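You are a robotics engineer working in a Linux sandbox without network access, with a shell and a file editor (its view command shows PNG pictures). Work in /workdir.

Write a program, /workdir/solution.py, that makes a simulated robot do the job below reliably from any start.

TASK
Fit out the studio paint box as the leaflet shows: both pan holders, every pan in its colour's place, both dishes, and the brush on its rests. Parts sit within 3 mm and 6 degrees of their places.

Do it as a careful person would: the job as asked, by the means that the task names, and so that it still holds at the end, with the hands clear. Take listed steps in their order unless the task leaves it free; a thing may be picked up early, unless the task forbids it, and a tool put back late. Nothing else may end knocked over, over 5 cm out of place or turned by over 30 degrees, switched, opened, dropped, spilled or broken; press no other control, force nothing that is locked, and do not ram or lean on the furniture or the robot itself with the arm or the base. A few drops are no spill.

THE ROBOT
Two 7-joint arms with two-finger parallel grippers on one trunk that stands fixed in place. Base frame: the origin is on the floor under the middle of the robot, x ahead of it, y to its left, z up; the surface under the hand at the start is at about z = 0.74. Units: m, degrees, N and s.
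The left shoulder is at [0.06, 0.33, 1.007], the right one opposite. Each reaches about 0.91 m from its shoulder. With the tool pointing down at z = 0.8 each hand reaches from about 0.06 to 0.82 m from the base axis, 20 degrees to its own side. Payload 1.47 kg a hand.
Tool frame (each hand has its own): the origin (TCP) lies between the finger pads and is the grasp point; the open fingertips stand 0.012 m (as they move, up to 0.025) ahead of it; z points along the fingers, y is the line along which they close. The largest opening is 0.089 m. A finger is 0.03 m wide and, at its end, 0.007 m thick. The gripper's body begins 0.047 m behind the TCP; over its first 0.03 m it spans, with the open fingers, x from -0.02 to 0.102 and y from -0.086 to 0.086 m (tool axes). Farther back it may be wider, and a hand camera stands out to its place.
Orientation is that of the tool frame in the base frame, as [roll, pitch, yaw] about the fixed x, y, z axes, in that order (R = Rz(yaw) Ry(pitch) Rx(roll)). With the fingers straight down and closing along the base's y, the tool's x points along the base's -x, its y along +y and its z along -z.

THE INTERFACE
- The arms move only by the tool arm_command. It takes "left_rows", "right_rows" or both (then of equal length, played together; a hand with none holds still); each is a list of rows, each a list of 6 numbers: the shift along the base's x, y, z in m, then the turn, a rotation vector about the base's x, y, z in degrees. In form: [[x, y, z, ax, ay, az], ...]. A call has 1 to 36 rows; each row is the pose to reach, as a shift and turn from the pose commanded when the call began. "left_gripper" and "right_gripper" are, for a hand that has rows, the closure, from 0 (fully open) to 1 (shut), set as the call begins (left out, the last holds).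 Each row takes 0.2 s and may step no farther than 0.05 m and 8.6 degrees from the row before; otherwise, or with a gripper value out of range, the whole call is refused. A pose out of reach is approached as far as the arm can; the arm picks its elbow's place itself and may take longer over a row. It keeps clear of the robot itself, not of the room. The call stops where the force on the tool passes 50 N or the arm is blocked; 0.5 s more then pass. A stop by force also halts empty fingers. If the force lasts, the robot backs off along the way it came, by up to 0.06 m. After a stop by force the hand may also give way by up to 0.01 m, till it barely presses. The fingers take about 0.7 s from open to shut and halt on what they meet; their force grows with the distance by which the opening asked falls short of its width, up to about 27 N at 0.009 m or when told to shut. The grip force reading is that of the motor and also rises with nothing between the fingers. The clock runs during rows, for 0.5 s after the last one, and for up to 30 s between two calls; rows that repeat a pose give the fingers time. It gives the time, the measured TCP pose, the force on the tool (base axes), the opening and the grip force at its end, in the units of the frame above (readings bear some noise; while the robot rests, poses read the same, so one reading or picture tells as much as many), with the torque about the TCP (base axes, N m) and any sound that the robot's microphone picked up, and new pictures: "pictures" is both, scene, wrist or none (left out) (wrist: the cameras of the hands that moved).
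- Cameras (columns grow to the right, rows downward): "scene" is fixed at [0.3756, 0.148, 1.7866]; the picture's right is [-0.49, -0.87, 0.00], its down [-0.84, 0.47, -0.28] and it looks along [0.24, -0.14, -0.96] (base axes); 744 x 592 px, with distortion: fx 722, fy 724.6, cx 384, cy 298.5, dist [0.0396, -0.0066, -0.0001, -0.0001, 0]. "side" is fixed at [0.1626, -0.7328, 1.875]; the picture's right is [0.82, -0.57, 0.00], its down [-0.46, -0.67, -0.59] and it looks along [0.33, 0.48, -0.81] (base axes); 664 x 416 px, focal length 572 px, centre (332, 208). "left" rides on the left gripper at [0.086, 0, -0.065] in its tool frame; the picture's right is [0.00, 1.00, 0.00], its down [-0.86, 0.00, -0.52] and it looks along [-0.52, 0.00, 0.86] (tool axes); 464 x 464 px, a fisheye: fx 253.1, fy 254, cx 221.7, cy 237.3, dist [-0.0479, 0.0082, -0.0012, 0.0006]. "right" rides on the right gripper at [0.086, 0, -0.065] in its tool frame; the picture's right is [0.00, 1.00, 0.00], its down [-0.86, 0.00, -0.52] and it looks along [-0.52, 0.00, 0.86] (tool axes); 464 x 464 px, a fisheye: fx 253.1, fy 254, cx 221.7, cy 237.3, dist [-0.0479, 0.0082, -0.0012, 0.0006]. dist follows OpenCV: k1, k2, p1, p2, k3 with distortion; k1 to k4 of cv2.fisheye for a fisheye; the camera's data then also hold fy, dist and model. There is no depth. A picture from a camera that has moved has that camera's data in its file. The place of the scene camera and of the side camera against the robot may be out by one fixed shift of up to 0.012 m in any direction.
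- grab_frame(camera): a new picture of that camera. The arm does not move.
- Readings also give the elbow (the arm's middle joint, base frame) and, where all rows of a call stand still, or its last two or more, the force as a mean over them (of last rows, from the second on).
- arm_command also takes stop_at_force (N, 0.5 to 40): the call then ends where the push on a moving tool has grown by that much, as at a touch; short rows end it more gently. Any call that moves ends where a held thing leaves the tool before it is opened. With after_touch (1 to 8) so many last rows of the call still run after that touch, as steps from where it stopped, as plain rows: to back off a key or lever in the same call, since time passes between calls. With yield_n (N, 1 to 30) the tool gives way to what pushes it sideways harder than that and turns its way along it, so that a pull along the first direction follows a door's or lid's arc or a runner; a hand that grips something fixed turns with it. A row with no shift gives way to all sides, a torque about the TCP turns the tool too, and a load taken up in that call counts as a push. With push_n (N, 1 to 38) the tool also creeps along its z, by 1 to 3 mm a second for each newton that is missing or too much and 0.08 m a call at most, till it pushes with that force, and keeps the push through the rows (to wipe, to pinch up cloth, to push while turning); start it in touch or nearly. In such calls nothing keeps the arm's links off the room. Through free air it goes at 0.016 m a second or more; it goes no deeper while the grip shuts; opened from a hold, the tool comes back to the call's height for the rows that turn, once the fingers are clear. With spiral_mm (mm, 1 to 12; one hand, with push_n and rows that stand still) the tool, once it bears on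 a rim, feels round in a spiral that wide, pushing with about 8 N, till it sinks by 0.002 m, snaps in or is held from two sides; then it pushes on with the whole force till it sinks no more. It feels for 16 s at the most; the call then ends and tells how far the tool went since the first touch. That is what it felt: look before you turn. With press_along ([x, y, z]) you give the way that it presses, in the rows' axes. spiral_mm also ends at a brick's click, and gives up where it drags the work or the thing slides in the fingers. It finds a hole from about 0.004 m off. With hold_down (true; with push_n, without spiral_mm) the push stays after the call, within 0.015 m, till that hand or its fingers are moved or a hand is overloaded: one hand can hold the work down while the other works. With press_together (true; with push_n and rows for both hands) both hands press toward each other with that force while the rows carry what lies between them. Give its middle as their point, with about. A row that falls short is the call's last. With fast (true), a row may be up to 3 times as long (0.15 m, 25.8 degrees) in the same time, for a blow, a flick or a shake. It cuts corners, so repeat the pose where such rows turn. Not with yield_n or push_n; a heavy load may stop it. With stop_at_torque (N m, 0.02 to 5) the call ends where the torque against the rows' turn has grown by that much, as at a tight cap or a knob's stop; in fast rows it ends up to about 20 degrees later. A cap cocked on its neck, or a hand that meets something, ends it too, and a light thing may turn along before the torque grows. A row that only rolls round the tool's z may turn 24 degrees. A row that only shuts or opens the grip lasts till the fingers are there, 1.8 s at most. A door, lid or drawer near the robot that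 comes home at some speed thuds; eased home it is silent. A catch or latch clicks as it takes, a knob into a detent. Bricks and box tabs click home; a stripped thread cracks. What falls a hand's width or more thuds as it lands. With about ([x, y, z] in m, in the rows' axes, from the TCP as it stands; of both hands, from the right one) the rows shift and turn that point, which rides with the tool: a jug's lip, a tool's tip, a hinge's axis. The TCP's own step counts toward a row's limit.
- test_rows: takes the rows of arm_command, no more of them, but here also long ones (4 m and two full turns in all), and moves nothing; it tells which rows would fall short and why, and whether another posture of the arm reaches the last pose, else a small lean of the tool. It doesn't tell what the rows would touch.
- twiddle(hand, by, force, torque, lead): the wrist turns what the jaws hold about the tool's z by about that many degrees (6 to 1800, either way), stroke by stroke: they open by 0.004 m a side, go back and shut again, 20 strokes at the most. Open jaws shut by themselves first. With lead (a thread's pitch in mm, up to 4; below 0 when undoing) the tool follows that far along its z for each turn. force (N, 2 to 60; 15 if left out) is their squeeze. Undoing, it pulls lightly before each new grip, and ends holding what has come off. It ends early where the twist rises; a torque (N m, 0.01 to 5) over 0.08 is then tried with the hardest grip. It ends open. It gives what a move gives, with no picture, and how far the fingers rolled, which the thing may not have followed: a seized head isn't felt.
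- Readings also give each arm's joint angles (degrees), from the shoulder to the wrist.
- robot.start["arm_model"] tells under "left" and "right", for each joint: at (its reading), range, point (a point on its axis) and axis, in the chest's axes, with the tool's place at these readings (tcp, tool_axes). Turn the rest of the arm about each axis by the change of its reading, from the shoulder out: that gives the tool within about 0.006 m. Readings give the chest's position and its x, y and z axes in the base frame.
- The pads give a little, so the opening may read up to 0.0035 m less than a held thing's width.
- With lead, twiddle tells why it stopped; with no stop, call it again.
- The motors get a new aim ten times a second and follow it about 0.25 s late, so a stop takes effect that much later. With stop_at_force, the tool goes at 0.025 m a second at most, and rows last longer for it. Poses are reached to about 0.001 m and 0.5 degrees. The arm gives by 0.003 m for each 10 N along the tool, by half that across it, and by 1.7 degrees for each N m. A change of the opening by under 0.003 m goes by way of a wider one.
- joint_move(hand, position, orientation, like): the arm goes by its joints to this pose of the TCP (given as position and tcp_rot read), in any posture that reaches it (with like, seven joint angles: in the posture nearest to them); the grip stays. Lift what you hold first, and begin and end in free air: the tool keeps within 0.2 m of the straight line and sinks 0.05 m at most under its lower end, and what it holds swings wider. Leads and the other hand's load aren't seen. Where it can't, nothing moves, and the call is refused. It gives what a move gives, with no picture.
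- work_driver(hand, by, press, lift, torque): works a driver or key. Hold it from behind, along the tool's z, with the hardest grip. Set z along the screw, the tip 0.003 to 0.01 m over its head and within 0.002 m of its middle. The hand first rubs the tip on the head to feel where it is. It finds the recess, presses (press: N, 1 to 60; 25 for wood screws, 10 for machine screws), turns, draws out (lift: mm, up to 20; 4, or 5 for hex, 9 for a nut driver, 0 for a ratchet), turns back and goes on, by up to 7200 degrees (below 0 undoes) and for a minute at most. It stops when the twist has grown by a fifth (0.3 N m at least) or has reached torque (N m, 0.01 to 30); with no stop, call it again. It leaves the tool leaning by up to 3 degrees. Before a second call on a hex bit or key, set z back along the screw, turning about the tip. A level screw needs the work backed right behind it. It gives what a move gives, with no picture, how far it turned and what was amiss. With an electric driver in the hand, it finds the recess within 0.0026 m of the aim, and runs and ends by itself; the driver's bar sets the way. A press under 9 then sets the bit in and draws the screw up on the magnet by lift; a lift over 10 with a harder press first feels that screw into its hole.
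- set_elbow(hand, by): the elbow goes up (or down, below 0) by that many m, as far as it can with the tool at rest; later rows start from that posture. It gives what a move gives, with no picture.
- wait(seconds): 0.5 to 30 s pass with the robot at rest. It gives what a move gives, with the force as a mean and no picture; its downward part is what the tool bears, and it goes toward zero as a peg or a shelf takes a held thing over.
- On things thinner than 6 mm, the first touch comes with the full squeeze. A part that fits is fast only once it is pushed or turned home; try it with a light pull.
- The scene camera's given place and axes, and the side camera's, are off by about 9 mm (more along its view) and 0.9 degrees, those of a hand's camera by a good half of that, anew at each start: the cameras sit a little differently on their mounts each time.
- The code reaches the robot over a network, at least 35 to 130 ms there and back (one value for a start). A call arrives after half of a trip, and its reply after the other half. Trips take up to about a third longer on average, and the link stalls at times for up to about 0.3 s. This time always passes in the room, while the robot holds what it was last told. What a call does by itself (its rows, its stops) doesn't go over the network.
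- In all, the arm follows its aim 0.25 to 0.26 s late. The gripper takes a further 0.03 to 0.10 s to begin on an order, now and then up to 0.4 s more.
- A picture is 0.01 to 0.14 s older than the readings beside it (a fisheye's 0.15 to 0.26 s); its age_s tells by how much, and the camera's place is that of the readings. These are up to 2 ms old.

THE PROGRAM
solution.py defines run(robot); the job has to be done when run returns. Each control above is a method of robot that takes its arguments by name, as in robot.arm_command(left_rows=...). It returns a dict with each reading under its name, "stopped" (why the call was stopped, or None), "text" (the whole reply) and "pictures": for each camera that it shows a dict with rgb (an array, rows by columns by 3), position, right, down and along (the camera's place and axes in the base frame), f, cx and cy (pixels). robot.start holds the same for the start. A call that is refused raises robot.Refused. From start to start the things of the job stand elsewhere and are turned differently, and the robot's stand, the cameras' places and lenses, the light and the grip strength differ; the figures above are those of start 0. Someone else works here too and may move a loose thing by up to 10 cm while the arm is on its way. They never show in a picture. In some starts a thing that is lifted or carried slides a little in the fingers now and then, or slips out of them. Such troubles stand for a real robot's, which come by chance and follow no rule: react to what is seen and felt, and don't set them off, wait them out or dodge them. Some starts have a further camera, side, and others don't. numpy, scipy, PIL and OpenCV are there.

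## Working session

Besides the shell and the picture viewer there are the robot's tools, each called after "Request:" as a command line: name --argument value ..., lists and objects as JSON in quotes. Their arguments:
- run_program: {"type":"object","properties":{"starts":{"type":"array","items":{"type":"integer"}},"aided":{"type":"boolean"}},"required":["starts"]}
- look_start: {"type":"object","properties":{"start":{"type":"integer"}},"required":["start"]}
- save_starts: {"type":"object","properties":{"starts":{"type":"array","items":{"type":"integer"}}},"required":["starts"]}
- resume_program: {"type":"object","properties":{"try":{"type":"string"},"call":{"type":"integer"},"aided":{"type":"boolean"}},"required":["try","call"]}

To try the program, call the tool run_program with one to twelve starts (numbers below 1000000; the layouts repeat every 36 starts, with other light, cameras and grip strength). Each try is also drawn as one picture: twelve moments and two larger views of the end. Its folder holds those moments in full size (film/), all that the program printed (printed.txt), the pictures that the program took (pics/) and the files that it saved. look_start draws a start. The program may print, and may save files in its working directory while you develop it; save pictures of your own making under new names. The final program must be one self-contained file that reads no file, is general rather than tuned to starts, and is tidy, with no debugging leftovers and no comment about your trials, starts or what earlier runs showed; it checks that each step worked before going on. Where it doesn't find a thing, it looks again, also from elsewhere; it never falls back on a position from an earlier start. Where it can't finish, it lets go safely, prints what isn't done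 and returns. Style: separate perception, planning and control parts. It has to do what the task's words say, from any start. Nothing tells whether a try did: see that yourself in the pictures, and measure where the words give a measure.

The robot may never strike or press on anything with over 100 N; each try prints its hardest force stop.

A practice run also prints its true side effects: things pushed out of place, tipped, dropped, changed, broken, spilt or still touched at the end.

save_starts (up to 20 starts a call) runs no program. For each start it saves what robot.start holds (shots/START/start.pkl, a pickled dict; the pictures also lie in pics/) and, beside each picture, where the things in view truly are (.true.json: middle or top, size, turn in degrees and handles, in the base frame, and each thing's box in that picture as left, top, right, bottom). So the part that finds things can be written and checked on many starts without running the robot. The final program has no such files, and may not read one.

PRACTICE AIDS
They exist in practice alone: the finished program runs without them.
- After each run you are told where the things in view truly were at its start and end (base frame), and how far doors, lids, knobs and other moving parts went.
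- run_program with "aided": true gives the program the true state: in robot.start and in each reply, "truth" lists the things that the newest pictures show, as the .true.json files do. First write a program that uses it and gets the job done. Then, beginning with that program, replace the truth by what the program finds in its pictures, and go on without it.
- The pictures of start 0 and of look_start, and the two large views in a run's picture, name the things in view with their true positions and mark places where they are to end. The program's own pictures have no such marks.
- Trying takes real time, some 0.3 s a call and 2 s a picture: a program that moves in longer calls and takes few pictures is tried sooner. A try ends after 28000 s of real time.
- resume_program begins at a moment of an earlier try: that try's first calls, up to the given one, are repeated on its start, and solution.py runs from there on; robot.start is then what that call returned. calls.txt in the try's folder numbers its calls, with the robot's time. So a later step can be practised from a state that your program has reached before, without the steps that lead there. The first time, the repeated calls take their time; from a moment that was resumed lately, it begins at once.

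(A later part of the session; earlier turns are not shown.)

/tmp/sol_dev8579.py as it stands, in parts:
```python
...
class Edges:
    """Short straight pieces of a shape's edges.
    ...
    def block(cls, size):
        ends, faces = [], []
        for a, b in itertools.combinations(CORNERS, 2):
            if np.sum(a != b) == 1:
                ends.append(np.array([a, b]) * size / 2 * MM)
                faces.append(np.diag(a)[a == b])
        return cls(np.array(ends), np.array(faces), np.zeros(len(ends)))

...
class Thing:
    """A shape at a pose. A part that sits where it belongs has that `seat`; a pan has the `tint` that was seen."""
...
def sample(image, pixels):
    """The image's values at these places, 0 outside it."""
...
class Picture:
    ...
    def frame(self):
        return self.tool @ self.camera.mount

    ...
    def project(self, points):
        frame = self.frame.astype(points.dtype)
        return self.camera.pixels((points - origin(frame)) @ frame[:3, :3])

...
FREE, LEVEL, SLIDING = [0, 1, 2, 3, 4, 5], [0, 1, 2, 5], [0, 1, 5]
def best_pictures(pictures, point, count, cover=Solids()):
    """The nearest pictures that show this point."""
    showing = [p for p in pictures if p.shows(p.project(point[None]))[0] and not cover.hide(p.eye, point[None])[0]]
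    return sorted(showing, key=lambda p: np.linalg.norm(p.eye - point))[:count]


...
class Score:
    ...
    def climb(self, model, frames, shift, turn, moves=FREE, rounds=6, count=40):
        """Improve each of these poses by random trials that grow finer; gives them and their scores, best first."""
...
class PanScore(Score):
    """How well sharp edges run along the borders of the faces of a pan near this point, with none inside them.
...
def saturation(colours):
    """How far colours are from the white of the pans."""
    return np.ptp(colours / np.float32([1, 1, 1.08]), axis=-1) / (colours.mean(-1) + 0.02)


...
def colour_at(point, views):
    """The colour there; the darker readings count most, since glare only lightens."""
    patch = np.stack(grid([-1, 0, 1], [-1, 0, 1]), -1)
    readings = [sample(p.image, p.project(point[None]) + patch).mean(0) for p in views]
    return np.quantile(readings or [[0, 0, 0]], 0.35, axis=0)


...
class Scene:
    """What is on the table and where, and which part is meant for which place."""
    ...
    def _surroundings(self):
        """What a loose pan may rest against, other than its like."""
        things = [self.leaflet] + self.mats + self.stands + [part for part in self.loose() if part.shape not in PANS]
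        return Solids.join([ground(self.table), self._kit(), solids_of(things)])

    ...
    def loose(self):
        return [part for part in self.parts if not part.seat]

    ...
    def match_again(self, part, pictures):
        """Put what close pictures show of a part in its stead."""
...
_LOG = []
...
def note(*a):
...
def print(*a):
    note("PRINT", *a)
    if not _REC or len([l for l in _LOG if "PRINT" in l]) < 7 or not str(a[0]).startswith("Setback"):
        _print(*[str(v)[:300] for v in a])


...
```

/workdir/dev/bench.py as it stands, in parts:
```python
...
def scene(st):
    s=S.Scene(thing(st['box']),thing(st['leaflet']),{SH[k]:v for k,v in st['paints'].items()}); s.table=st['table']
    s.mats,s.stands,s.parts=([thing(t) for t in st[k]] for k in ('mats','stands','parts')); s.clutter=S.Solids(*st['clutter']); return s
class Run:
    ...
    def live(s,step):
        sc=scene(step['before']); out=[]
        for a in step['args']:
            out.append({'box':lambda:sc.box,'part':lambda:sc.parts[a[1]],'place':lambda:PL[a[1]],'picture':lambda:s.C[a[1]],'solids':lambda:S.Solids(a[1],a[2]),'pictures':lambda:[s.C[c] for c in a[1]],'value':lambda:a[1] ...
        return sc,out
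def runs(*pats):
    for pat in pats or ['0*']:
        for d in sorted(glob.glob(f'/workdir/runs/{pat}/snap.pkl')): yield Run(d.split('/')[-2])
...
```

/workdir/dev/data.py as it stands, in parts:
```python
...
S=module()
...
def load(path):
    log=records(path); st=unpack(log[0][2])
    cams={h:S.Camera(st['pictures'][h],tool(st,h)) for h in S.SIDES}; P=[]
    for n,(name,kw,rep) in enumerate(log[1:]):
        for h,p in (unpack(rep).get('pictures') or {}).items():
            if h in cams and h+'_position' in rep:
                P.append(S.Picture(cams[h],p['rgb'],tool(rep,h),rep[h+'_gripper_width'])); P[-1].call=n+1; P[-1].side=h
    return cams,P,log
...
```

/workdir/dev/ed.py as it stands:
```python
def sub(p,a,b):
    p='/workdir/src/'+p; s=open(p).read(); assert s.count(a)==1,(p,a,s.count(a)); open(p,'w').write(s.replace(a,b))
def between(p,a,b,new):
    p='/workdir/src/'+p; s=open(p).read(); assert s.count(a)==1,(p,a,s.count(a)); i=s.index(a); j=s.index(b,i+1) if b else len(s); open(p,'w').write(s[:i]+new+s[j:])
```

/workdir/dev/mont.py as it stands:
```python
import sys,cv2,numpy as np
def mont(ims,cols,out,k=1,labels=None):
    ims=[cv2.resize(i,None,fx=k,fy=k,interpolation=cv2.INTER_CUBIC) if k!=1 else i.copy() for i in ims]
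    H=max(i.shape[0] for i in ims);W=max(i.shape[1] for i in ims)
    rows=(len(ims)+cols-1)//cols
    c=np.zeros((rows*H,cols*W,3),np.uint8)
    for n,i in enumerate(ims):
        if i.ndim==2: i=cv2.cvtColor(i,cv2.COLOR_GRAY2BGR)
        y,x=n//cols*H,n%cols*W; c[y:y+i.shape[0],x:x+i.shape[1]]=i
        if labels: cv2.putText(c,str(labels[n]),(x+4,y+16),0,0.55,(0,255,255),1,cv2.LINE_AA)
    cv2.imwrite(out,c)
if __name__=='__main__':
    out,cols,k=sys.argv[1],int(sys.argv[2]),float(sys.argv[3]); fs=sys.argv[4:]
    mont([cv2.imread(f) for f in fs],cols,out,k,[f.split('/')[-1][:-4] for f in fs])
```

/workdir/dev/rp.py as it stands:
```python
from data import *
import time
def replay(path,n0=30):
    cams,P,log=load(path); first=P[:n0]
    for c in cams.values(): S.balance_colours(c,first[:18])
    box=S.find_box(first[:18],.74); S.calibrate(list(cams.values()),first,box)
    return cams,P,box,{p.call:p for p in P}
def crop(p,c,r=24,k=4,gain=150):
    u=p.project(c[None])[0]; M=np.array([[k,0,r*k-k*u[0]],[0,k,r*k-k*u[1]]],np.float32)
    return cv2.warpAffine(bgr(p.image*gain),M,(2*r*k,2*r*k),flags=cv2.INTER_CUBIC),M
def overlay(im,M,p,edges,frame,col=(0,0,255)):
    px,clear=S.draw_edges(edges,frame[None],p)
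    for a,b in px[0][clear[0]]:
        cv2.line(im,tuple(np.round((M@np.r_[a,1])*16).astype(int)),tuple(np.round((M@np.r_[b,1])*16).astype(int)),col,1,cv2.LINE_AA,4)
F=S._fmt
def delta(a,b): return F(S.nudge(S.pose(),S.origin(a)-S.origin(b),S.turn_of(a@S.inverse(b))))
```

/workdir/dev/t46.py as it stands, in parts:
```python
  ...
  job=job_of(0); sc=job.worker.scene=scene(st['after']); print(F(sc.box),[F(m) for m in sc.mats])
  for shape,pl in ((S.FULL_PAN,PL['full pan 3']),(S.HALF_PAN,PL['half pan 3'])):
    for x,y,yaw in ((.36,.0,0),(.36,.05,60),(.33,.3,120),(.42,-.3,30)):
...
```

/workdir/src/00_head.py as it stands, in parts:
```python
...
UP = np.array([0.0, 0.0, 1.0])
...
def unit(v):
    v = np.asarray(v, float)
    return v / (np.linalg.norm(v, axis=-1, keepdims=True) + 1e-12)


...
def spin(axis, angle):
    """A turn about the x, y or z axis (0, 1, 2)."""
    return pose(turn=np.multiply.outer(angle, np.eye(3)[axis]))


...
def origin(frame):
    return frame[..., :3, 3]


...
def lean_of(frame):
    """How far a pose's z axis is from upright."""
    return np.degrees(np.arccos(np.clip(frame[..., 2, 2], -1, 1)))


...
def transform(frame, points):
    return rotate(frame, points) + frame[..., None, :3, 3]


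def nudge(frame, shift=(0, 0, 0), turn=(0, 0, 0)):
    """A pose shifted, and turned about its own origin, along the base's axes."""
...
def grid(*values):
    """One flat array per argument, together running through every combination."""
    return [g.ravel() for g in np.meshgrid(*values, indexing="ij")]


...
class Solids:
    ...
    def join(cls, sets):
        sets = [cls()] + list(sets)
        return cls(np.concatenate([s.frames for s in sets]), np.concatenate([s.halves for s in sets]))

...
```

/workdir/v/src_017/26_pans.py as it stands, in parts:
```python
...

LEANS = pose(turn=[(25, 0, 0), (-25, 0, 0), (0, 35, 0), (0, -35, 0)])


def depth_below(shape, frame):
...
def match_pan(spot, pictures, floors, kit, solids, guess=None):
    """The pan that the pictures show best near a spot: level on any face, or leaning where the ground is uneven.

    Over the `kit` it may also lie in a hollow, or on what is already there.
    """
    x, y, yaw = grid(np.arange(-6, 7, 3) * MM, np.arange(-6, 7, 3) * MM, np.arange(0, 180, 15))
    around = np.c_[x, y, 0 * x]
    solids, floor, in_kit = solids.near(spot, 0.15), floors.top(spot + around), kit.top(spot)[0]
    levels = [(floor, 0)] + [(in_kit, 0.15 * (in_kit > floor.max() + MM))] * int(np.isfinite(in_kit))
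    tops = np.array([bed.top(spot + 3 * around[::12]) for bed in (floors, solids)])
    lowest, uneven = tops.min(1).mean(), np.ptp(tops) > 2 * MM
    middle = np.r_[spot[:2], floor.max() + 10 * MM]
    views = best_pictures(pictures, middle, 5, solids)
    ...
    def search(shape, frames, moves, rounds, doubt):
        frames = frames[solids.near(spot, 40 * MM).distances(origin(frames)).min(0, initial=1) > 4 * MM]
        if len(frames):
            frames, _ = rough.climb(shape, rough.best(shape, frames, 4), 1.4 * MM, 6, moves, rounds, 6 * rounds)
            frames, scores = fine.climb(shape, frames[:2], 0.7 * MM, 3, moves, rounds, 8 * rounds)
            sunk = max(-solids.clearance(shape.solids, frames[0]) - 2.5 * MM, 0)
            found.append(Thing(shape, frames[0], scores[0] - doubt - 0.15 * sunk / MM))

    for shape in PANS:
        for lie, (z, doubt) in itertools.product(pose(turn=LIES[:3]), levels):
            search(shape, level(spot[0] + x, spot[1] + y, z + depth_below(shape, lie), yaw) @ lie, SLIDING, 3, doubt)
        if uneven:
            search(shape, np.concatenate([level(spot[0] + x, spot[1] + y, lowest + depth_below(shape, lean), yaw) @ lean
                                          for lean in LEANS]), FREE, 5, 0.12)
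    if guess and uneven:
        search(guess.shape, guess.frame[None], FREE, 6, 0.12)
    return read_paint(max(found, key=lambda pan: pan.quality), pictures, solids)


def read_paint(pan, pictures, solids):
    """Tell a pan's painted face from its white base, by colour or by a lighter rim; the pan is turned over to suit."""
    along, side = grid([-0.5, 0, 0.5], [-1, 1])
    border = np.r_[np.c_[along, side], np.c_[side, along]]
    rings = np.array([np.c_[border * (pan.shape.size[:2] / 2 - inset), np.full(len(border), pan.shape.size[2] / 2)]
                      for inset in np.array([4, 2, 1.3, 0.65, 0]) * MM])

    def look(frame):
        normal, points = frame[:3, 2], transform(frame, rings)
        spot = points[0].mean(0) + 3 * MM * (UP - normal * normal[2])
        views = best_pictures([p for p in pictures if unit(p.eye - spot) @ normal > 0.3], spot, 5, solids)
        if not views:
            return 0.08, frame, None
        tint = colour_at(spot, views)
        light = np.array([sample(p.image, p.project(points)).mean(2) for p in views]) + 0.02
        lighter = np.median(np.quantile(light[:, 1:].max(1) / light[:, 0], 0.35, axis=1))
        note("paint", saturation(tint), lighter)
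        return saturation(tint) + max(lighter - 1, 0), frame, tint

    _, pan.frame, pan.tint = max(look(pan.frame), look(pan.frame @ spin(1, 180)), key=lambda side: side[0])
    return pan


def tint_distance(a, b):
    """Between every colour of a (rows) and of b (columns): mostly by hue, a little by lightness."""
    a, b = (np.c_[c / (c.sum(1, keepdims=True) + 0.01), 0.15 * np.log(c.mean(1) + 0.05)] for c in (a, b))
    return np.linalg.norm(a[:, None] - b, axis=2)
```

```bash
cd /workdir/dev; cat > t48.py <<'E'
# collect rim profiles of pan faces
from bench import *
MM=1e-3
INS=np.arange(3.6,-1.3,-.2)
def prof(pan,frame,pictures,solids):
    along,side=S.grid([-0.55,-.3,0,.3,0.55],[-1,1]); border=np.r_[np.c_[along,side],np.c_[side,along]]
    rings=np.array([np.c_[border*(pan.shape.size[:2]/2-i),np.full(len(border),pan.shape.size[2]/2)] for i in INS*MM])
    normal,points=frame[:3,2],S.transform(frame,rings); spot=points[0].mean(0)+3*MM*(S.UP-normal*normal[2])
    views=S.best_pictures([p for p in pictures if S.unit(p.eye-spot)@normal>.3],spot,5,solids)
    if not views: return None
    return S.colour_at(spot,views),np.array([S.sample(p.image,p.project(points)) for p in views])
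out=[]
for R in runs(*sys.argv[2:]):
    for st in R.steps:
        if st['kind']=='match_again':
            sc=scene(st['after']); _,(part,pics)=R.live(st)
            pans=[p for p in sc.parts[-1:] if p.shape in S.PANS and p.inspected]
        elif st['kind']=='update':
            sc,a=R.live(st); pics=a[0]; sc=scene(st['after'])
            pans=[p for p in sc.loose() if p.shape in S.PANS]
        else: continue
        for pan in pans:
            if pan.quality<.45: continue
            out.append(dict(run=R.name,call=st['call'],kind=st['kind'],name=F(pan),lean=S.lean_of(pan.frame),faces=[prof(pan,f,pics,sc._surroundings()) for f in (pan.frame,pan.frame@S.spin(1,180))]))
pickle.dump(out,open(sys.argv[1],'wb')); print(len(out))
E
sleep 420; cat /tmp/s1.txt /tmp/s2.txt | grep ^017
```

```text
017_start1 166 674 675
017_start6 99 333 334
017_start7 95 320 321
017_start10 98 355 356
017_start24 92 290 291
017_start29 97 316 317
017_start2 100 616 617
017_start11 109 481 482
017_start22 122 510 511
017_start34 115 459 460
```

```bash
cd /workdir/dev; python t48.py /tmp/f1.pkl '015*' & python t48.py /tmp/f2.pkl '017*'; wait; cat > t49.py <<'E'
from data import *
D=pickle.load(open('/tmp/f1.pkl','rb'))+pickle.load(open('/tmp/f2.pkl','rb'))
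INS=np.arange(3.6,-1.3,-.2)
def sides(p):   # views, insets, 4 sides
    p=p.mean(-1); v,n,_=p.shape
    return np.concatenate([p[:,:,:10].reshape(v,n,5,2).mean(2),p[:,:,10:].reshape(v,n,5,2).mean(2)],2)
def onset(p,th):
    s=sides(p)+.02; d=s/s[:,:3].mean(1,keepdims=True); hit=np.maximum.accumulate(d>th,1)
    return np.median(hit.sum(1).mean(1))*.2-1.3
def old(p):
    l=p.mean(-1)[:,[0,8,11,15,18]]+.02
    return np.median(np.quantile(l[:,1:].max(1)/l[:,0],.35,axis=1))
np.set_printoptions(precision=2,suppress=True,linewidth=150)
rows={}
for d in D:
    a,b=d['faces']; 
    if d['run']=='017_start1' and d['call']>=387 and d['call']<490 and d['kind']=='match_again' and d['lean']<100: a,b=b,a
    side='side' if 60<d['lean']<120 else 'flat'
    for f,paint in ((a,True),(b,False)):
        if f is None: continue
        sat=S.saturation(f[0]); lum=f[0].mean()
        cls='base' if not paint else 'colour' if sat>.17 else 'black' if lum<.17 else 'grey'
        if cls=='colour' and not .3<lum<.7: continue
        rows.setdefault((d['kind'][:5],side,cls),[]).append([sat,lum,old(f[1]),onset(f[1],1.1),onset(f[1],1.2),onset(f[1],1.3)])
for k,v in sorted(rows.items()):
    q=np.quantile(v,[0,.1,.5,.9,1],axis=0).T; print(k,len(v)); print('  ',*q[:3]); print('  ',*q[3:])
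E
python t49.py
```

```text
481
594
('match', 'flat', 'base') 14
   [0.02 0.02 0.03 0.05 0.06] [0.51 0.55 0.9  1.07 1.12] [0.9  0.98 1.   1.3  1.47]
   [-1.3  -1.3  -1.3   1.51  1.75] [-1.3  -1.3  -1.3   1.14  1.4 ] [-1.3  -1.3  -1.3   0.75  1.05]
('match', 'flat', 'black') 4
   [0.05 0.05 0.06 0.1  0.12] [0.12 0.13 0.15 0.16 0.16] [2.94 2.96 3.04 3.12 3.15]
   [2.   2.   2.02 2.09 2.1 ] [1.95 1.95 1.95 1.99 2.  ] [1.75 1.77 1.8  1.84 1.85]
('match', 'flat', 'colour') 77
   [0.37 0.61 0.88 1.36 1.55] [0.3  0.32 0.4  0.56 0.7 ] [0.99 1.12 1.39 1.82 2.04]
   [-1.3   0.53  1.6   1.82  2.2 ] [-1.3  -0.79  1.3   1.6   1.95] [-1.3  -1.3   1.    1.41  1.7 ]
('match', 'flat', 'grey') 11
   [0.02 0.02 0.05 0.07 0.09] [0.17 0.17 0.48 0.54 0.55] [1.39 1.4  1.42 3.1  3.63]
   [1.4  1.45 1.6  2.1  2.15] [1.2  1.25 1.3  1.95 2.15] [1.   1.   1.1  1.85 1.95]
('match', 'side', 'base') 14
   [0.03 0.04 0.06 0.08 0.1 ] [0.3  0.31 0.38 0.44 0.45] [0.99 1.02 1.22 1.55 1.67]
   [-0.85 -0.02  0.75  1.61  2.  ] [-1.   -0.26  0.35  0.85  1.25] [-1.1  -0.83  0.08  0.44  0.95]
('match', 'side', 'black') 2
   [0.11 0.11 0.12 0.13 0.14] [0.09 0.1  0.1  0.11 0.12] [2.88 2.99 3.44 3.89 4.  ]
   [2.15 2.17 2.23 2.28 2.3 ] [2.   2.   2.02 2.04 2.05] [1.75 1.77 1.83 1.89 1.9 ]
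('match', 'side', 'colour') 4
   [0.83 0.87 1.02 1.19 1.23] [0.3  0.31 0.32 0.35 0.36] [1.33 1.33 1.44 1.66 1.7 ]
   [0.9  1.17 1.92 2.12 2.15] [0.4  0.52 1.15 1.64 1.7 ] [0.2  0.27 0.55 1.11 1.3 ]
('match', 'side', 'grey') 1
   [0.05 0.05 0.05 0.05 0.05] [0.43 0.43 0.43 0.43 0.43] [1.37 1.37 1.37 1.37 1.37]
   [1.75 1.75 1.75 1.75 1.75] [0.5 0.5 0.5 0.5 0.5] [0.35 0.35 0.35 0.35 0.35]
('updat', 'flat', 'base') 10
   [0.03 0.04 0.08 0.08 0.08] [0.62 0.68 0.75 1.23 1.33] [0.98 0.99 1.06 1.19 1.26]
   [-1.3  -1.3   0.3   1.76  1.85] [-1.3  -1.3  -1.12  0.    0.05] [-1.3  -1.3  -1.3  -0.19 -0.1 ]
('updat', 'flat', 'black') 1
   [0.05 0.05 0.05 0.05 0.05] [0.16 0.16 0.16 0.16 0.16] [3.79 3.79 3.79 3.79 3.79]
   [2.73 2.73 2.73 2.73 2.73] [2.5 2.5 2.5 2.5 2.5] [2.38 2.38 2.38 2.38 2.38]
('updat', 'flat', 'colour') 397
   [0.55 0.68 0.95 1.35 1.55] [0.33 0.42 0.55 0.68 0.7 ] [1.05 1.21 1.5  1.81 2.3 ]
   [-0.45  1.75  2.2   2.55  2.8 ] [-1.3   0.45  1.8   2.15  2.45] [-1.3  -0.83  1.35  1.85  2.25]
('updat', 'flat', 'grey') 137
   [0.   0.01 0.05 0.09 0.17] [0.17 0.26 0.38 0.78 0.99] [0.84 1.15 1.77 2.95 3.97]
   [-1.3   1.14  2.05  2.85  3.  ] [-1.3  -0.4   1.85  2.55  2.7 ] [-1.3  -1.3   1.6   2.36  2.55]
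('updat', 'side', 'base') 41
   [0.02 0.03 0.06 0.08 0.13] [0.35 0.38 0.52 0.69 1.25] [0.73 1.07 1.27 1.52 1.6 ]
   [-1.3   0.5   1.28  2.2   2.55] [-1.3  -0.25  0.6   1.6   2.  ] [-1.3  -0.75  0.3   1.1   1.5 ]
('updat', 'side', 'black') 1
   [0.13 0.13 0.13 0.13 0.13] [0.13 0.13 0.13 0.13 0.13] [3.13 3.13 3.13 3.13 3.13]
   [3. 3. 3. 3. 3.] [2.7 2.7 2.7 2.7 2.7] [2.4 2.4 2.4 2.4 2.4]
('updat', 'side', 'colour') 22
   [0.21 0.5  0.87 1.1  1.12] [0.31 0.31 0.38 0.48 0.51] [1.12 1.3  1.48 1.61 1.79]
   [0.78 1.49 2.19 2.54 2.55] [0.38 0.81 1.5  1.95 2.3 ] [0.1  0.45 0.8  1.44 2.  ]
('updat', 'side', 'grey') 18
   [0.02 0.03 0.06 0.12 0.14] [0.18 0.18 0.38 0.48 0.55] [1.   1.23 1.56 2.79 2.87]
   [-0.93  1.24  2.36  2.85  2.95] [-1.3   0.67  1.85  2.43  2.55] [-1.3   0.23  1.26  1.98  2.2 ]
```

```bash
cd /workdir/dev; cat > t50.py <<'E'
from bench import *
MM=1e-3
ims=[];lab=[];out=[]
def face(pan,frame,pictures,solids):
    # upright rectified picture of the face
    normal=frame[:3,2]; ax=np.argmax(np.abs(frame[2,:2])); up=frame[:3,ax]*np.sign(frame[2,ax]); right=np.cross(up,normal)
    c=S.origin(frame)+normal*5*MM; u,v=np.meshgrid(np.arange(-20,20,.3),np.arange(16,-14,-.3))
    pts=c+u[...,None]*MM*right+v[...,None]*MM*up
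    views=S.best_pictures([p for p in pictures if S.unit(p.eye-c)@normal>.3],c+3*MM*S.UP,5,solids)
    if not views: return np.zeros((100,134,3),np.uint8)
    return bgr(S.sample(views[0].image,views[0].project(pts))*190)
for R in runs():
    for st in R.steps:
        if st['kind']=='match_again':
            sc=scene(st['after']); _,(part,pics)=R.live(st)
            for pan in [p for p in sc.parts[-1:] if p.shape in S.PANS and p.inspected and 60<S.lean_of(p.frame)<120 and p.quality>.45]:
                ims+=[face(pan,f,pics,sc._surroundings()) for f in (pan.frame,pan.frame@S.spin(1,180))]; lab+=['%d/%d'%(R.start,st['call']),'']
mont(ims,8,'/workdir/v/a.png',1,lab)
E
python t50.py
```

```text
(no output)
```

View /workdir/v/a.png

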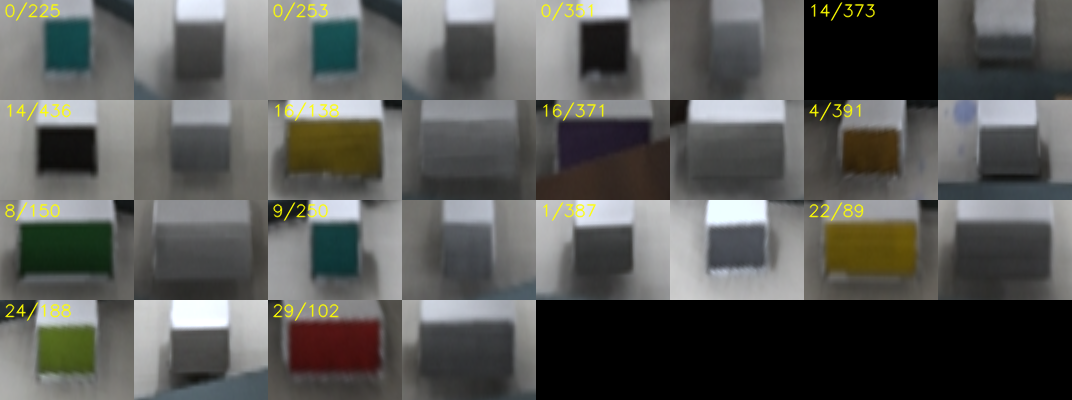

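```bash
cd /workdir/dev; python - <<'E'
s=open('t49.py').read()
s=s.replace("def old(p):","""def ridge(p,mode):
    s=sides(p)+.02; top=s[:,5:-3].max(1); r=top/np.maximum(s[:,0],s[:,-1])
    if mode==1:
        lo=np.maximum(np.minimum.accumulate(s,1),np.minimum.accumulate(s[:,::-1],1)[:,::-1]); r=(s/lo).max(1)
    return np.median(r.max(1))
def old(p):""")
s=s.replace("onset(f[1],1.1),onset(f[1],1.2),onset(f[1],1.3)","ridge(f[1],0),ridge(f[1],1)")
open('t49.py','w').write(s)
E
python t49.py | grep -A2 "base\|grey\|side"
```

```text
('match', 'flat', 'base') 14
   [0.02 0.02 0.03 0.05 0.06] [0.51 0.55 0.9  1.07 1.12] [0.9  0.98 1.   1.3  1.47]
   [1.   1.01 1.01 1.42 1.52] [1.   1.01 1.01 1.42 1.53]
--
('match', 'flat', 'grey') 11
   [0.02 0.02 0.05 0.07 0.09] [0.17 0.17 0.48 0.54 0.55] [1.39 1.4  1.42 3.1  3.63]
   [1.41 1.44 1.48 1.62 2.19] [1.43 1.47 1.51 1.62 2.19]
('match', 'side', 'base') 14
   [0.03 0.04 0.06 0.08 0.1 ] [0.3  0.31 0.38 0.44 0.45] [0.99 1.02 1.22 1.55 1.67]
   [0.97 0.99 1.   1.09 1.11] [1.   1.01 1.02 1.09 1.14]
('match', 'side', 'black') 2
   [0.11 0.11 0.12 0.13 0.14] [0.09 0.1  0.1  0.11 0.12] [2.88 2.99 3.44 3.89 4.  ]
   [0.99 0.99 0.99 0.99 0.99] [1.   1.01 1.02 1.04 1.04]
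('match', 'side', 'colour') 4
   [0.83 0.87 1.02 1.19 1.23] [0.3  0.31 0.32 0.35 0.36] [1.33 1.33 1.44 1.66 1.7 ]
   [1.01 1.02 1.05 1.11 1.13] [1.03 1.03 1.06 1.13 1.16]
('match', 'side', 'grey') 1
   [0.05 0.05 0.05 0.05 0.05] [0.43 0.43 0.43 0.43 0.43] [1.37 1.37 1.37 1.37 1.37]
   [1.14 1.14 1.14 1.14 1.14] [1.15 1.15 1.15 1.15 1.15]
('updat', 'flat', 'base') 10
   [0.03 0.04 0.08 0.08 0.08] [0.62 0.68 0.75 1.23 1.33] [0.98 0.99 1.06 1.19 1.26]
   [1.   1.   1.18 1.32 1.4 ] [1.   1.   1.19 1.33 1.41]
--
('updat', 'flat', 'grey') 137
   [0.   0.01 0.05 0.09 0.17] [0.17 0.26 0.38 0.78 0.99] [0.84 1.15 1.77 2.95 3.97]
   [0.99 1.19 1.31 1.55 2.29] [1.   1.19 1.31 1.56 2.29]
('updat', 'side', 'base') 41
   [0.02 0.03 0.06 0.08 0.13] [0.35 0.38 0.52 0.69 1.25] [0.73 1.07 1.27 1.52 1.6 ]
   [0.91 0.98 0.99 1.01 1.04] [1.   1.   1.   1.01 1.04]
('updat', 'side', 'black') 1
   [0.13 0.13 0.13 0.13 0.13] [0.13 0.13 0.13 0.13 0.13] [3.13 3.13 3.13 3.13 3.13]
   [0.98 0.98 0.98 0.98 0.98] [1. 1. 1. 1. 1.]
('updat', 'side', 'colour') 22
   [0.21 0.5  0.87 1.1  1.12] [0.31 0.31 0.38 0.48 0.51] [1.12 1.3  1.48 1.61 1.79]
   [0.97 0.98 1.   1.07 1.15] [1.   1.   1.   1.07 1.15]
('updat', 'side', 'grey') 18
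   [0.02 0.03 0.06 0.12 0.14] [0.18 0.18 0.38 0.48 0.55] [1.   1.23 1.56 2.79 2.87]
   [0.94 0.95 0.97 1.   1.01] [1.   1.   1.   1.01 1.01]
```

```bash
cd /workdir/dev; sed -i 's/return S.colour_at(spot,views),np.array(\[S.sample(p.image,p.project(points)) for p in views\])/return S.colour_at(spot,views),np.array([S.sample(p.image,p.project(points)) for p in views]),points[-1,:,2]/; s/if pan.quality<.45: continue/if pan.quality<.45 or not 40<S.lean_of(pan.frame)<140: continue/' t48.py; python t48.py /tmp/f3.pkl '015*' & python t48.py /tmp/f4.pkl '017*'; wait; cat > t51.py <<'E'
from data import *
D=pickle.load(open('/tmp/f3.pkl','rb'))+pickle.load(open('/tmp/f4.pkl','rb'))
INS=np.arange(3.6,-1.3,-.2)
np.set_printoptions(precision=2,suppress=True,linewidth=170)
print(INS[::2])
for d in D:
    if d['kind']!='match_again' and not d['run'].endswith('start1'): continue
    for n,f in enumerate(d['faces']):
        if f is None or S.saturation(f[0])>.2: continue
        low=f[2]<f[2].min()+.002; p=np.median(f[1].mean(-1)[:,:,low].mean(2),0)+.02
        print(d['run'][4:],d['call'],'l%.0f'%d['lean'],n,'%.2f'%f[0].mean(),(p/p[0])[::2])
E
python t51.py
```

```text
59
40
[ 3.6  3.2  2.8  2.4  2.   1.6  1.2  0.8  0.4 -0.  -0.4 -0.8 -1.2]
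start0 225 l90 1 0.37 [1.   1.   1.01 1.05 1.12 1.18 1.25 1.32 1.37 1.39 1.41 1.42 1.44]
start0 253 l90 1 0.35 [1.   0.98 0.98 0.99 1.   1.04 1.07 1.1  1.13 1.16 1.19 1.22 1.25]
start0 351 l90 0 0.12 [1.   1.15 1.29 1.34 1.38 1.4  1.37 1.35 1.34 1.34 1.35 1.38 1.42]
start0 351 l90 1 0.45 [1.   0.99 0.99 0.99 0.98 0.98 0.98 0.98 0.99 1.   1.   1.01 1.03]
start14 373 l90 1 0.30 [1.   1.04 1.08 1.11 1.13 1.14 1.15 1.16 1.16 1.17 1.19 1.2  1.21]
start14 436 l90 0 0.09 [1.   1.25 1.63 2.04 2.43 2.78 3.13 3.39 3.58 3.76 3.8  3.83 3.86]
start14 436 l90 1 0.39 [1.   1.01 1.03 1.06 1.08 1.09 1.11 1.12 1.13 1.15 1.17 1.2  1.22]
start16 138 l90 1 0.44 [1.   0.98 0.92 0.86 0.8  0.76 0.73 0.72 0.71 0.72 0.72 0.73 0.73]
start16 371 l90 1 0.41 [1.   0.97 0.93 0.89 0.9  0.91 0.92 0.94 0.95 0.97 0.98 1.   1.02]
start4 391 l90 1 0.35 [1.   1.   1.   1.   0.78 0.53 0.36 0.43 0.5  0.62 0.8  0.98 1.08]
start8 150 l90 1 0.43 [1.   0.98 0.96 0.91 0.85 0.78 0.74 0.7  0.68 0.68 0.68 0.68 0.68]
start9 250 l90 1 0.42 [1.   1.   0.99 0.99 0.99 1.   1.01 1.02 1.02 1.03 1.04 1.05 1.05]
start1 35 l90 0 0.40 [1.   1.02 1.04 1.06 1.09 1.11 1.16 1.22 1.28 1.34 1.42 1.49 1.57]
start1 85 l90 0 0.38 [1.   1.01 1.03 1.06 1.09 1.16 1.23 1.31 1.36 1.42 1.47 1.53 1.58]
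start1 150 l90 0 0.37 [1.   1.01 1.02 1.03 1.06 1.09 1.12 1.18 1.27 1.36 1.47 1.57 1.67]
start1 184 l90 0 0.42 [1.   1.01 1.02 1.03 1.04 1.06 1.08 1.15 1.23 1.31 1.41 1.5  1.59]
start1 387 l90 0 0.32 [1.   0.99 1.   1.01 1.05 1.1  1.14 1.15 1.16 1.18 1.2  1.21 1.23]
start1 387 l90 1 0.43 [1.   1.18 1.31 1.3  1.3  1.29 1.28 1.27 1.27 1.27 1.28 1.29 1.3 ]
start22 89 l90 1 0.30 [1.   0.98 0.99 1.   1.02 1.06 1.11 1.14 1.16 1.17 1.18 1.18 1.18]
start22 432 l41 0 0.45 [1.   1.02 1.06 1.12 1.19 1.26 1.33 1.39 1.44 1.48 1.39 1.3  1.3 ]
start24 188 l94 1 0.41 [1.   1.   0.94 0.78 0.61 0.53 0.48 0.51 0.61 0.7  0.85 0.98 1.08]
start29 102 l90 1 0.33 [1.   0.99 0.99 0.99 0.98 0.99 0.99 0.99 0.98 0.99 0.99 1.   1.  ]
start34 393 l44 0 0.17 [1.   0.99 0.97 1.17 1.47 2.12 2.88 3.36 3.76 3.68 3.49 3.25 3.12]
```

```bash
cd /workdir/dev; python - <<'E'
from ed import *
between('26_pans.py','def read_paint','def tint_distance','''def read_paint(pan, pictures, solids):
    """Tell a pan's painted face from its white base, by colour or by a lighter rim; the pan is turned over to suit.

    Of a pan on edge only the lowest rim tells, whose inner wall catches the light.
    """
    on_edge = abs(lean_of(pan.frame) - 90) < 30
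    along, side = grid([-0.5, 0, 0.5], [-1, 1])
    border = np.r_[np.c_[along, side], np.c_[side, along]]
    rings = np.array([np.c_[border * (pan.shape.size[:2] / 2 - inset), np.full(len(border), pan.shape.size[2] / 2)]
                      for inset in np.array([5.5, 3.2, 2.6, 2] if on_edge else [4, 2, 1.3, 0.65, 0]) * MM])

    def look(frame):
        normal, points = frame[:3, 2], transform(frame, rings)
        spot = points[0].mean(0) + 3 * MM * (UP - normal * normal[2])
        views = best_pictures([p for p in pictures if unit(p.eye - spot) @ normal > 0.3], spot, 5, solids)
        if not views:
            return 0.08, frame, None
        tint = colour_at(spot, views)
        points = points[:, np.argsort(points[-1, :, 2])[:3]] if on_edge else points
        light = np.array([sample(p.image, p.project(points)).mean(2) for p in views]) + 0.02
        lighter = np.median(np.quantile(light[:, 1:].max(1) / light[:, 0], 0.35, axis=1))
        note("paint", saturation(tint), lighter)
        return saturation(tint) + max(lighter - 1, 0), frame, tint

    _, pan.frame, pan.tint = max(look(pan.frame), look(pan.frame @ spin(1, 180)), key=lambda side: side[0])
    return pan


''')
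sub('26_pans.py','''    if guess and uneven:
        search(guess.shape, guess.frame[None], FREE, 6, 0.12)
''','''    for seed in (guess, max(found, key=lambda pan: pan.quality)) if guess else ():
        search(seed.shape, nudge(seed.frame, turn=TIPPINGS), FREE, 6, 0.05 if np.isfinite(in_kit) else 0.12)
''')
sub('26_pans.py','''(0, -35, 0)])
''','''(0, -35, 0)])
TIPPINGS = np.stack(grid([0, 14, -14], [0, 14, -14], [0]), 1)
''')
sub('26_pans.py','''    Over the `kit` it may also lie in a hollow, or on what is already there.
''','''    Over the `kit` it may also lie in a hollow, or on what is already there. With a `guess` the pictures are
    close ones, which also tell a pan that has stopped halfway in tipping over.
''')
E
cat > t38.py <<'E'
# close-ups of pans, through Scene.match_again, against the truth where there is one
from bench import *
for R in runs(*sys.argv[1:]):
    for st in R.steps:
        if st['kind']!='match_again': continue
        sc,(part,pics)=R.live(st)
        if part.shape not in S.PANS: continue
        S._LOG.clear(); n=len(sc.parts); sc.match_again(part,pics); new=sc.parts[-1] if len(sc.parts)==n else None
        paint=[x[8:] for x in S._LOG if 'paint' in x]
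        T=[t for c in range(st['call']-2,st['call']+1) for t in (R.log[c][2].get('truth') or []) if t['name'].endswith(' pan') and np.linalg.norm(np.array(t['centre'])-part.position)<.018]
        t=min(T,key=lambda t:np.linalg.norm(np.array(t['centre'])-(new or part).position)) if T else None
        if new is None: print(R.start,st['call'],'GONE',F(part),t and (t['centre'],t['tilt'])); continue
        lean=S.lean_of(new.frame); err=None if t is None else (new.position+[0,0,.001]-t['centre'])*1e3
        bad=t is not None and (abs(lean-t['tilt'])>4 or np.abs(err).max()>2)
        if bad or new.quality<.65 or lean>60 or (t is None and lean>1): print(R.name[1:3],R.start,st['call'],'BAD' if bad else '','l%.0f'%S.lean_of(part.frame),F(new),t and (t['tilt'],err.round(1).tolist()),paint)
E
python t38.py '017*' > /tmp/a.txt & python t38.py '015*' > /tmp/b.txt; wait; cat /tmp/a.txt /tmp/b.txt | sed 's/half pan/hp/;s/full pan/fp/'
```

```text
17 1 387  l90 <hp 509.2,-198.0,747.3 y-175 l90 q0.63> None ['0.07 0.97', '0.05 2.39']
17 1 398  l30 <hp 461.1,-118.3,744.3 y-95 l180 q1.03> None ['0.03 0.99']
17 1 409  l120 <hp 460.4,-112.2,744.3 y175 l180 q1.01> None ['0.03 1.00']
17 1 420  l120 <hp 461.0,-111.3,744.3 y176 l180 q1.05> None ['0.03 1.00']
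17 1 431  l120 <hp 461.0,-110.9,744.3 y-4 l180 q1.02> None ['0.03 0.99']
17 1 442  l120 <hp 460.5,-112.9,744.3 y175 l180 q1.07> None ['0.02 1.00']
17 1 453  l120 <hp 459.1,-112.1,744.3 y177 l180 q1.04> None ['0.03 1.00']
17 1 464  l120 <hp 460.4,-113.0,744.3 y176 l180 q1.05> None ['0.02 0.99']
17 1 475  l120 <hp 459.3,-114.7,744.3 y-2 l180 q1.05> None ['0.03 0.98']
1 486 GONE <hp 460.0,-119.8,749.5 y176 l120 q1.05> None
17 1 606 BAD l0 <hp 450.4,40.4,766.3 y174 l0 q0.70> (15, [0.4, 2.4, 2.3]) ['0.88 1.36']
17 10 146 BAD l48 <fp 525.3,286.7,748.4 y119 l43 q0.80> (37, [0.3, -0.3, 0.4]) ['1.29 1.73']
17 11 168 BAD l25 <fp 733.2,82.5,750.6 y139 l21 q0.80> (20, [0.2, 0.5, 2.6]) ['0.94 1.52']
17 11 197  l90 <fp 375.5,25.4,749.6 y115 l68 q0.59> (68, [0.5, -0.6, 0.6]) ['0.85 1.26', '0.10 0.88']
17 11 201 BAD l38 <fp 649.9,93.0,753.0 y5 l35 q0.86> (32, [-0.1, 0.0, 2.0]) ['1.01 2.03']
17 11 273  l90 <fp 375.1,26.2,749.8 y115 l68 q0.50> (68, [0.1, 0.2, 0.8]) ['1.00 1.63', '0.12 0.93']
17 11 324  l90 <fp 374.9,25.6,749.8 y117 l70 q0.52> (68, [-0.1, -0.4, 0.8]) ['1.00 1.04', '0.12 0.95']
17 11 423  l15 <hp 430.3,0.3,745.2 y88 l2 q0.86> None ['0.12 3.09']
17 22 89  l90 <fp 698.3,131.5,748.4 y-86 l90 q0.68> (90, [-0.7, -0.5, 0.4]) ['0.05 0.95', '1.23 1.31']
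17 22 376 BAD l43 <hp 765.2,-235.1,749.0 y79 l42 q0.78> (36, [0.2, -0.1, 1.0]) ['1.11 1.49']
17 22 432  l43 <hp 690.9,-140.8,750.9 y136 l41 q0.69> None ['0.02 1.44']
17 24 188  l90 <hp 512.7,-288.3,748.0 y-26 l94 q0.68> (90, [-0.3, -0.3, 1.0]) ['0.10 1.00', '0.96 1.48']
17 29 102  l90 <fp 742.1,81.8,748.2 y-97 l90 q0.68> (90, [-0.9, -0.2, 0.2]) ['0.04 0.96', '1.42 1.88']
17 34 244 BAD l31 <fp 568.9,82.9,751.4 y112 l31 q0.72> (26, [-0.1, -0.1, 1.4]) ['0.82 1.89']
17 34 393  l43 <hp 686.2,-482.9,750.6 y39 l44 q0.75> None ['0.09 3.59']
17 7 131 BAD l27 <fp 728.8,437.8,750.3 y44 l26 q0.82> (21, [-0.2, -0.2, 1.3]) ['0.77 1.87']
15 0 225  l90 <hp 557.8,-216.4,749.5 y-62 l92 q0.63> None ['0.08 0.98', '0.86 1.67']
15 0 253  l90 <hp 557.5,-216.4,748.5 y-62 l90 q0.70> None ['0.08 0.93', '0.83 1.96']
15 0 287  l180 <hp 637.0,-317.8,755.1 y111 l2 q0.76> None ['0.06 1.33']
15 0 312  l180 <hp 637.0,-317.8,754.7 y110 l4 q0.74> None ['0.06 1.33']
15 0 337  l180 <hp 637.1,-317.9,755.2 y111 l2 q0.72> None ['0.06 1.31']
15 0 348  l120 <hp 399.2,-6.4,747.0 y-94 l90 q0.70> None ['0.07 0.95', '0.02 1.52']
15 0 351  l90 <hp 573.5,-441.0,748.5 y-13 l90 q0.77> None ['0.04 0.96', '0.11 3.37']
15 0 380  l90 <hp 399.6,-6.4,748.4 y79 l89 q0.58> None ['0.02 1.53', '0.08 0.90']
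15 0 406  l90 <hp 399.0,-6.6,747.0 y-92 l90 q0.65> None ['0.06 0.90', '0.05 1.78']
15 0 465  l90 <hp 398.9,-6.7,747.0 y-93 l90 q0.52> None ['0.08 0.95', '0.05 2.16']
15 14 297  l90 <hp 815.8,-318.2,747.3 y-179 l72 q0.70> None ['0.15 1.48', '0.06 1.12']
15 14 322  l90 <hp 816.4,-318.2,747.6 y6 l72 q0.67> None ['0.13 2.41', '0.06 0.90']
15 14 347  l90 <hp 816.2,-318.4,747.9 y4 l71 q0.65> None ['0.12 2.44', '0.06 0.90']
15 14 373  l90 <hp 816.4,-318.5,747.5 y177 l71 q0.81> None ['0.06 0.85', '0.14 2.45']
15 14 384  l105 <hp 403.8,0.4,747.4 y10 l90 q0.62> None ['0.13 2.92', '0.04 0.98']
15 14 436  l90 <hp 403.3,0.2,747.4 y12 l90 q0.68> None ['0.14 3.86', '0.06 1.05']
15 16 138  l90 <fp 676.1,292.3,748.6 y93 l90 q0.76> None ['1.09 1.34', '0.06 0.94']
16 287 GONE <fp 626.1,-98.9,762.1 y80 l0 q0.56> None
16 291 GONE <fp 626.1,-76.7,762.1 y102 l0 q0.55> None
16 295 GONE <fp 626.6,-142.5,762.1 y102 l0 q0.52> None
16 299 GONE <fp 626.3,-120.8,762.1 y79 l0 q0.52> None
16 303 GONE <fp 625.9,-55.3,762.1 y102 l0 q0.50> None
16 307 GONE <fp 627.0,-165.0,762.1 y103 l0 q0.47> None
15 16 371  l90 <fp 597.7,28.9,748.6 y-104 l90 q0.71> None ['0.08 0.95', '0.31 0.99']
15 22 87  l90 <fp 698.2,131.8,748.8 y-87 l90 q0.57> None ['0.06 0.99', '1.28 1.08']
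22 91 GONE <hp 416.3,94.7,762.3 y125 l0 q0.41> None
15 22 184  l42 <hp 765.1,-235.2,748.0 y79 l41 q0.81> None ['1.07 1.46']
22 227 GONE <hp 409.1,26.4,772.3 y138 l0 q0.48> None
22 273 GONE <hp 544.0,20.8,762.3 y2 l0 q0.50> None
15 22 333  l37 <hp 690.7,-140.6,750.9 y138 l43 q0.70> None ['0.03 1.47']
15 22 385  l41 <hp 690.7,-140.7,750.4 y137 l40 q0.66> None ['0.03 1.45']
15 22 439  l40 <hp 690.9,-140.8,751.3 y138 l43 q0.68> None ['0.03 1.42']
15 26 125  l39 <fp 525.8,330.8,751.8 y46 l37 q0.73> None ['0.79 1.24']
15 26 141  l30 <fp 668.0,337.1,750.6 y141 l25 q0.81> None ['0.74 1.83']
4 173 GONE <hp 380.8,-123.9,761.7 y156 l0 q0.48> None
4 242 GONE <fp 672.0,-142.1,743.7 y-96 l180 q0.35> None
15 4 244  l0 <hp 994.1,202.8,753.3 y43 l34 q0.93> None ['1.54 1.22']
4 248 GONE <fp 550.4,-128.1,771.7 y7 l0 q0.53> None
4 252 GONE <fp 556.7,-79.5,761.7 y169 l0 q0.48> None
4 256 GONE <fp 524.4,-127.7,771.7 y2 l0 q0.47> None
15 4 314  l180 <hp 668.9,-350.8,754.1 y13 l2 q0.83> None ['0.06 1.48']
15 4 316  l0 <hp 993.5,204.3,755.1 y45 l35 q0.93> None ['1.54 1.25']
4 320 GONE <fp 549.8,-128.5,771.7 y1 l0 q0.54> None
4 324 GONE <fp 524.9,-128.2,771.7 y3 l0 q0.48> None
15 4 391  l90 <hp 743.3,-183.6,746.7 y92 l90 q0.68> None ['1.05 1.72', '0.04 0.98']
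4 423 GONE <fp 464.3,-81.9,761.7 y15 l0 q0.48> None
15 8 120  l26 <fp 689.9,486.1,750.4 y157 l26 q0.90> None ['0.67 1.79']
15 8 150  l90 <fp 616.1,494.2,748.3 y101 l90 q0.83> None ['0.81 3.56', '0.05 0.97']
15 8 236  l0 <hp 400.6,0.3,745.0 y83 l3 q0.79> None ['0.60 1.09']
15 9 94  l23 <fp 769.0,230.4,749.3 y90 l21 q0.84> None ['1.46 1.53']
15 9 138  l47 <fp 520.5,129.3,751.9 y91 l37 q0.69> None ['0.69 1.12']
15 9 166  l39 <fp 519.9,128.9,751.1 y91 l36 q0.67> None ['0.68 1.14']
15 9 250  l90 <hp 725.3,-440.7,749.2 y-13 l90 q0.87> None ['0.03 0.95', '0.79 1.71']
```

```bash
cd /workdir/dev; cat > t47.py <<'E'
from bench import *
R=Run('017_start1'); st=[s for s in R.steps if s['kind']=='match_again' and s['call']==606][0]
sc,(part,pics)=R.live(st); sc.match_again(part,pics); new=sc.parts[-1]
T=[t for t in R.log[606][2]['truth'] if 'teal' in t['name']]; print(T)
fine=S.PanScore(pics,new.position); sunk=S.PanScore(pics,new.position,sunk=True)
res=[]
for sco in (fine,sunk):
    fr,s=sco.climb(new.shape,S.nudge(new.frame,turn=S.TIPPINGS),1e-3,4,S.FREE,8,60); print(F(new),sco(new.shape,new.frame[None]),[F(S.Thing(new.shape,f,q)) for f,q in zip(fr[:3],s)]); res.append(fr[0])
ims=[]
for f in [None,new.frame]+res:
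  for p in pics:
    im,M=crop(p,new.position,r=28,k=4,gain=190)
    if f is not None: overlay(im,M,p,S.Edges.join(S.Edges.block(new.shape.size/S.MM)),f)
    ims.append(im)
mont(ims,6,'/workdir/v/a.png')
E
python t47.py
```

```text
[{'name': 'teal half pan', 'centre': [0.45, 0.038, 0.765], 'size': [0.016, 0.019, 0.01], 'yaw': 177.0, 'tilt': 15, 'foot_top_z': [0.758, 0.772]}]
<half pan 450.4,40.4,766.3 y174 l0 q0.70> [0.70482538] ['<half pan 449.7,38.0,764.7 y177 l19 q0.75>', '<half pan 450.0,40.3,765.5 y175 l5 q0.74>', '<half pan 450.2,40.3,765.7 y174 l4 q0.74>']
<half pan 450.4,40.4,766.3 y174 l0 q0.70> [0.78783686] ['<half pan 449.5,38.0,764.9 y176 l21 q0.87>', '<half pan 450.1,40.3,765.6 y175 l5 q0.82>', '<half pan 450.1,40.4,765.6 y175 l6 q0.82>']
```

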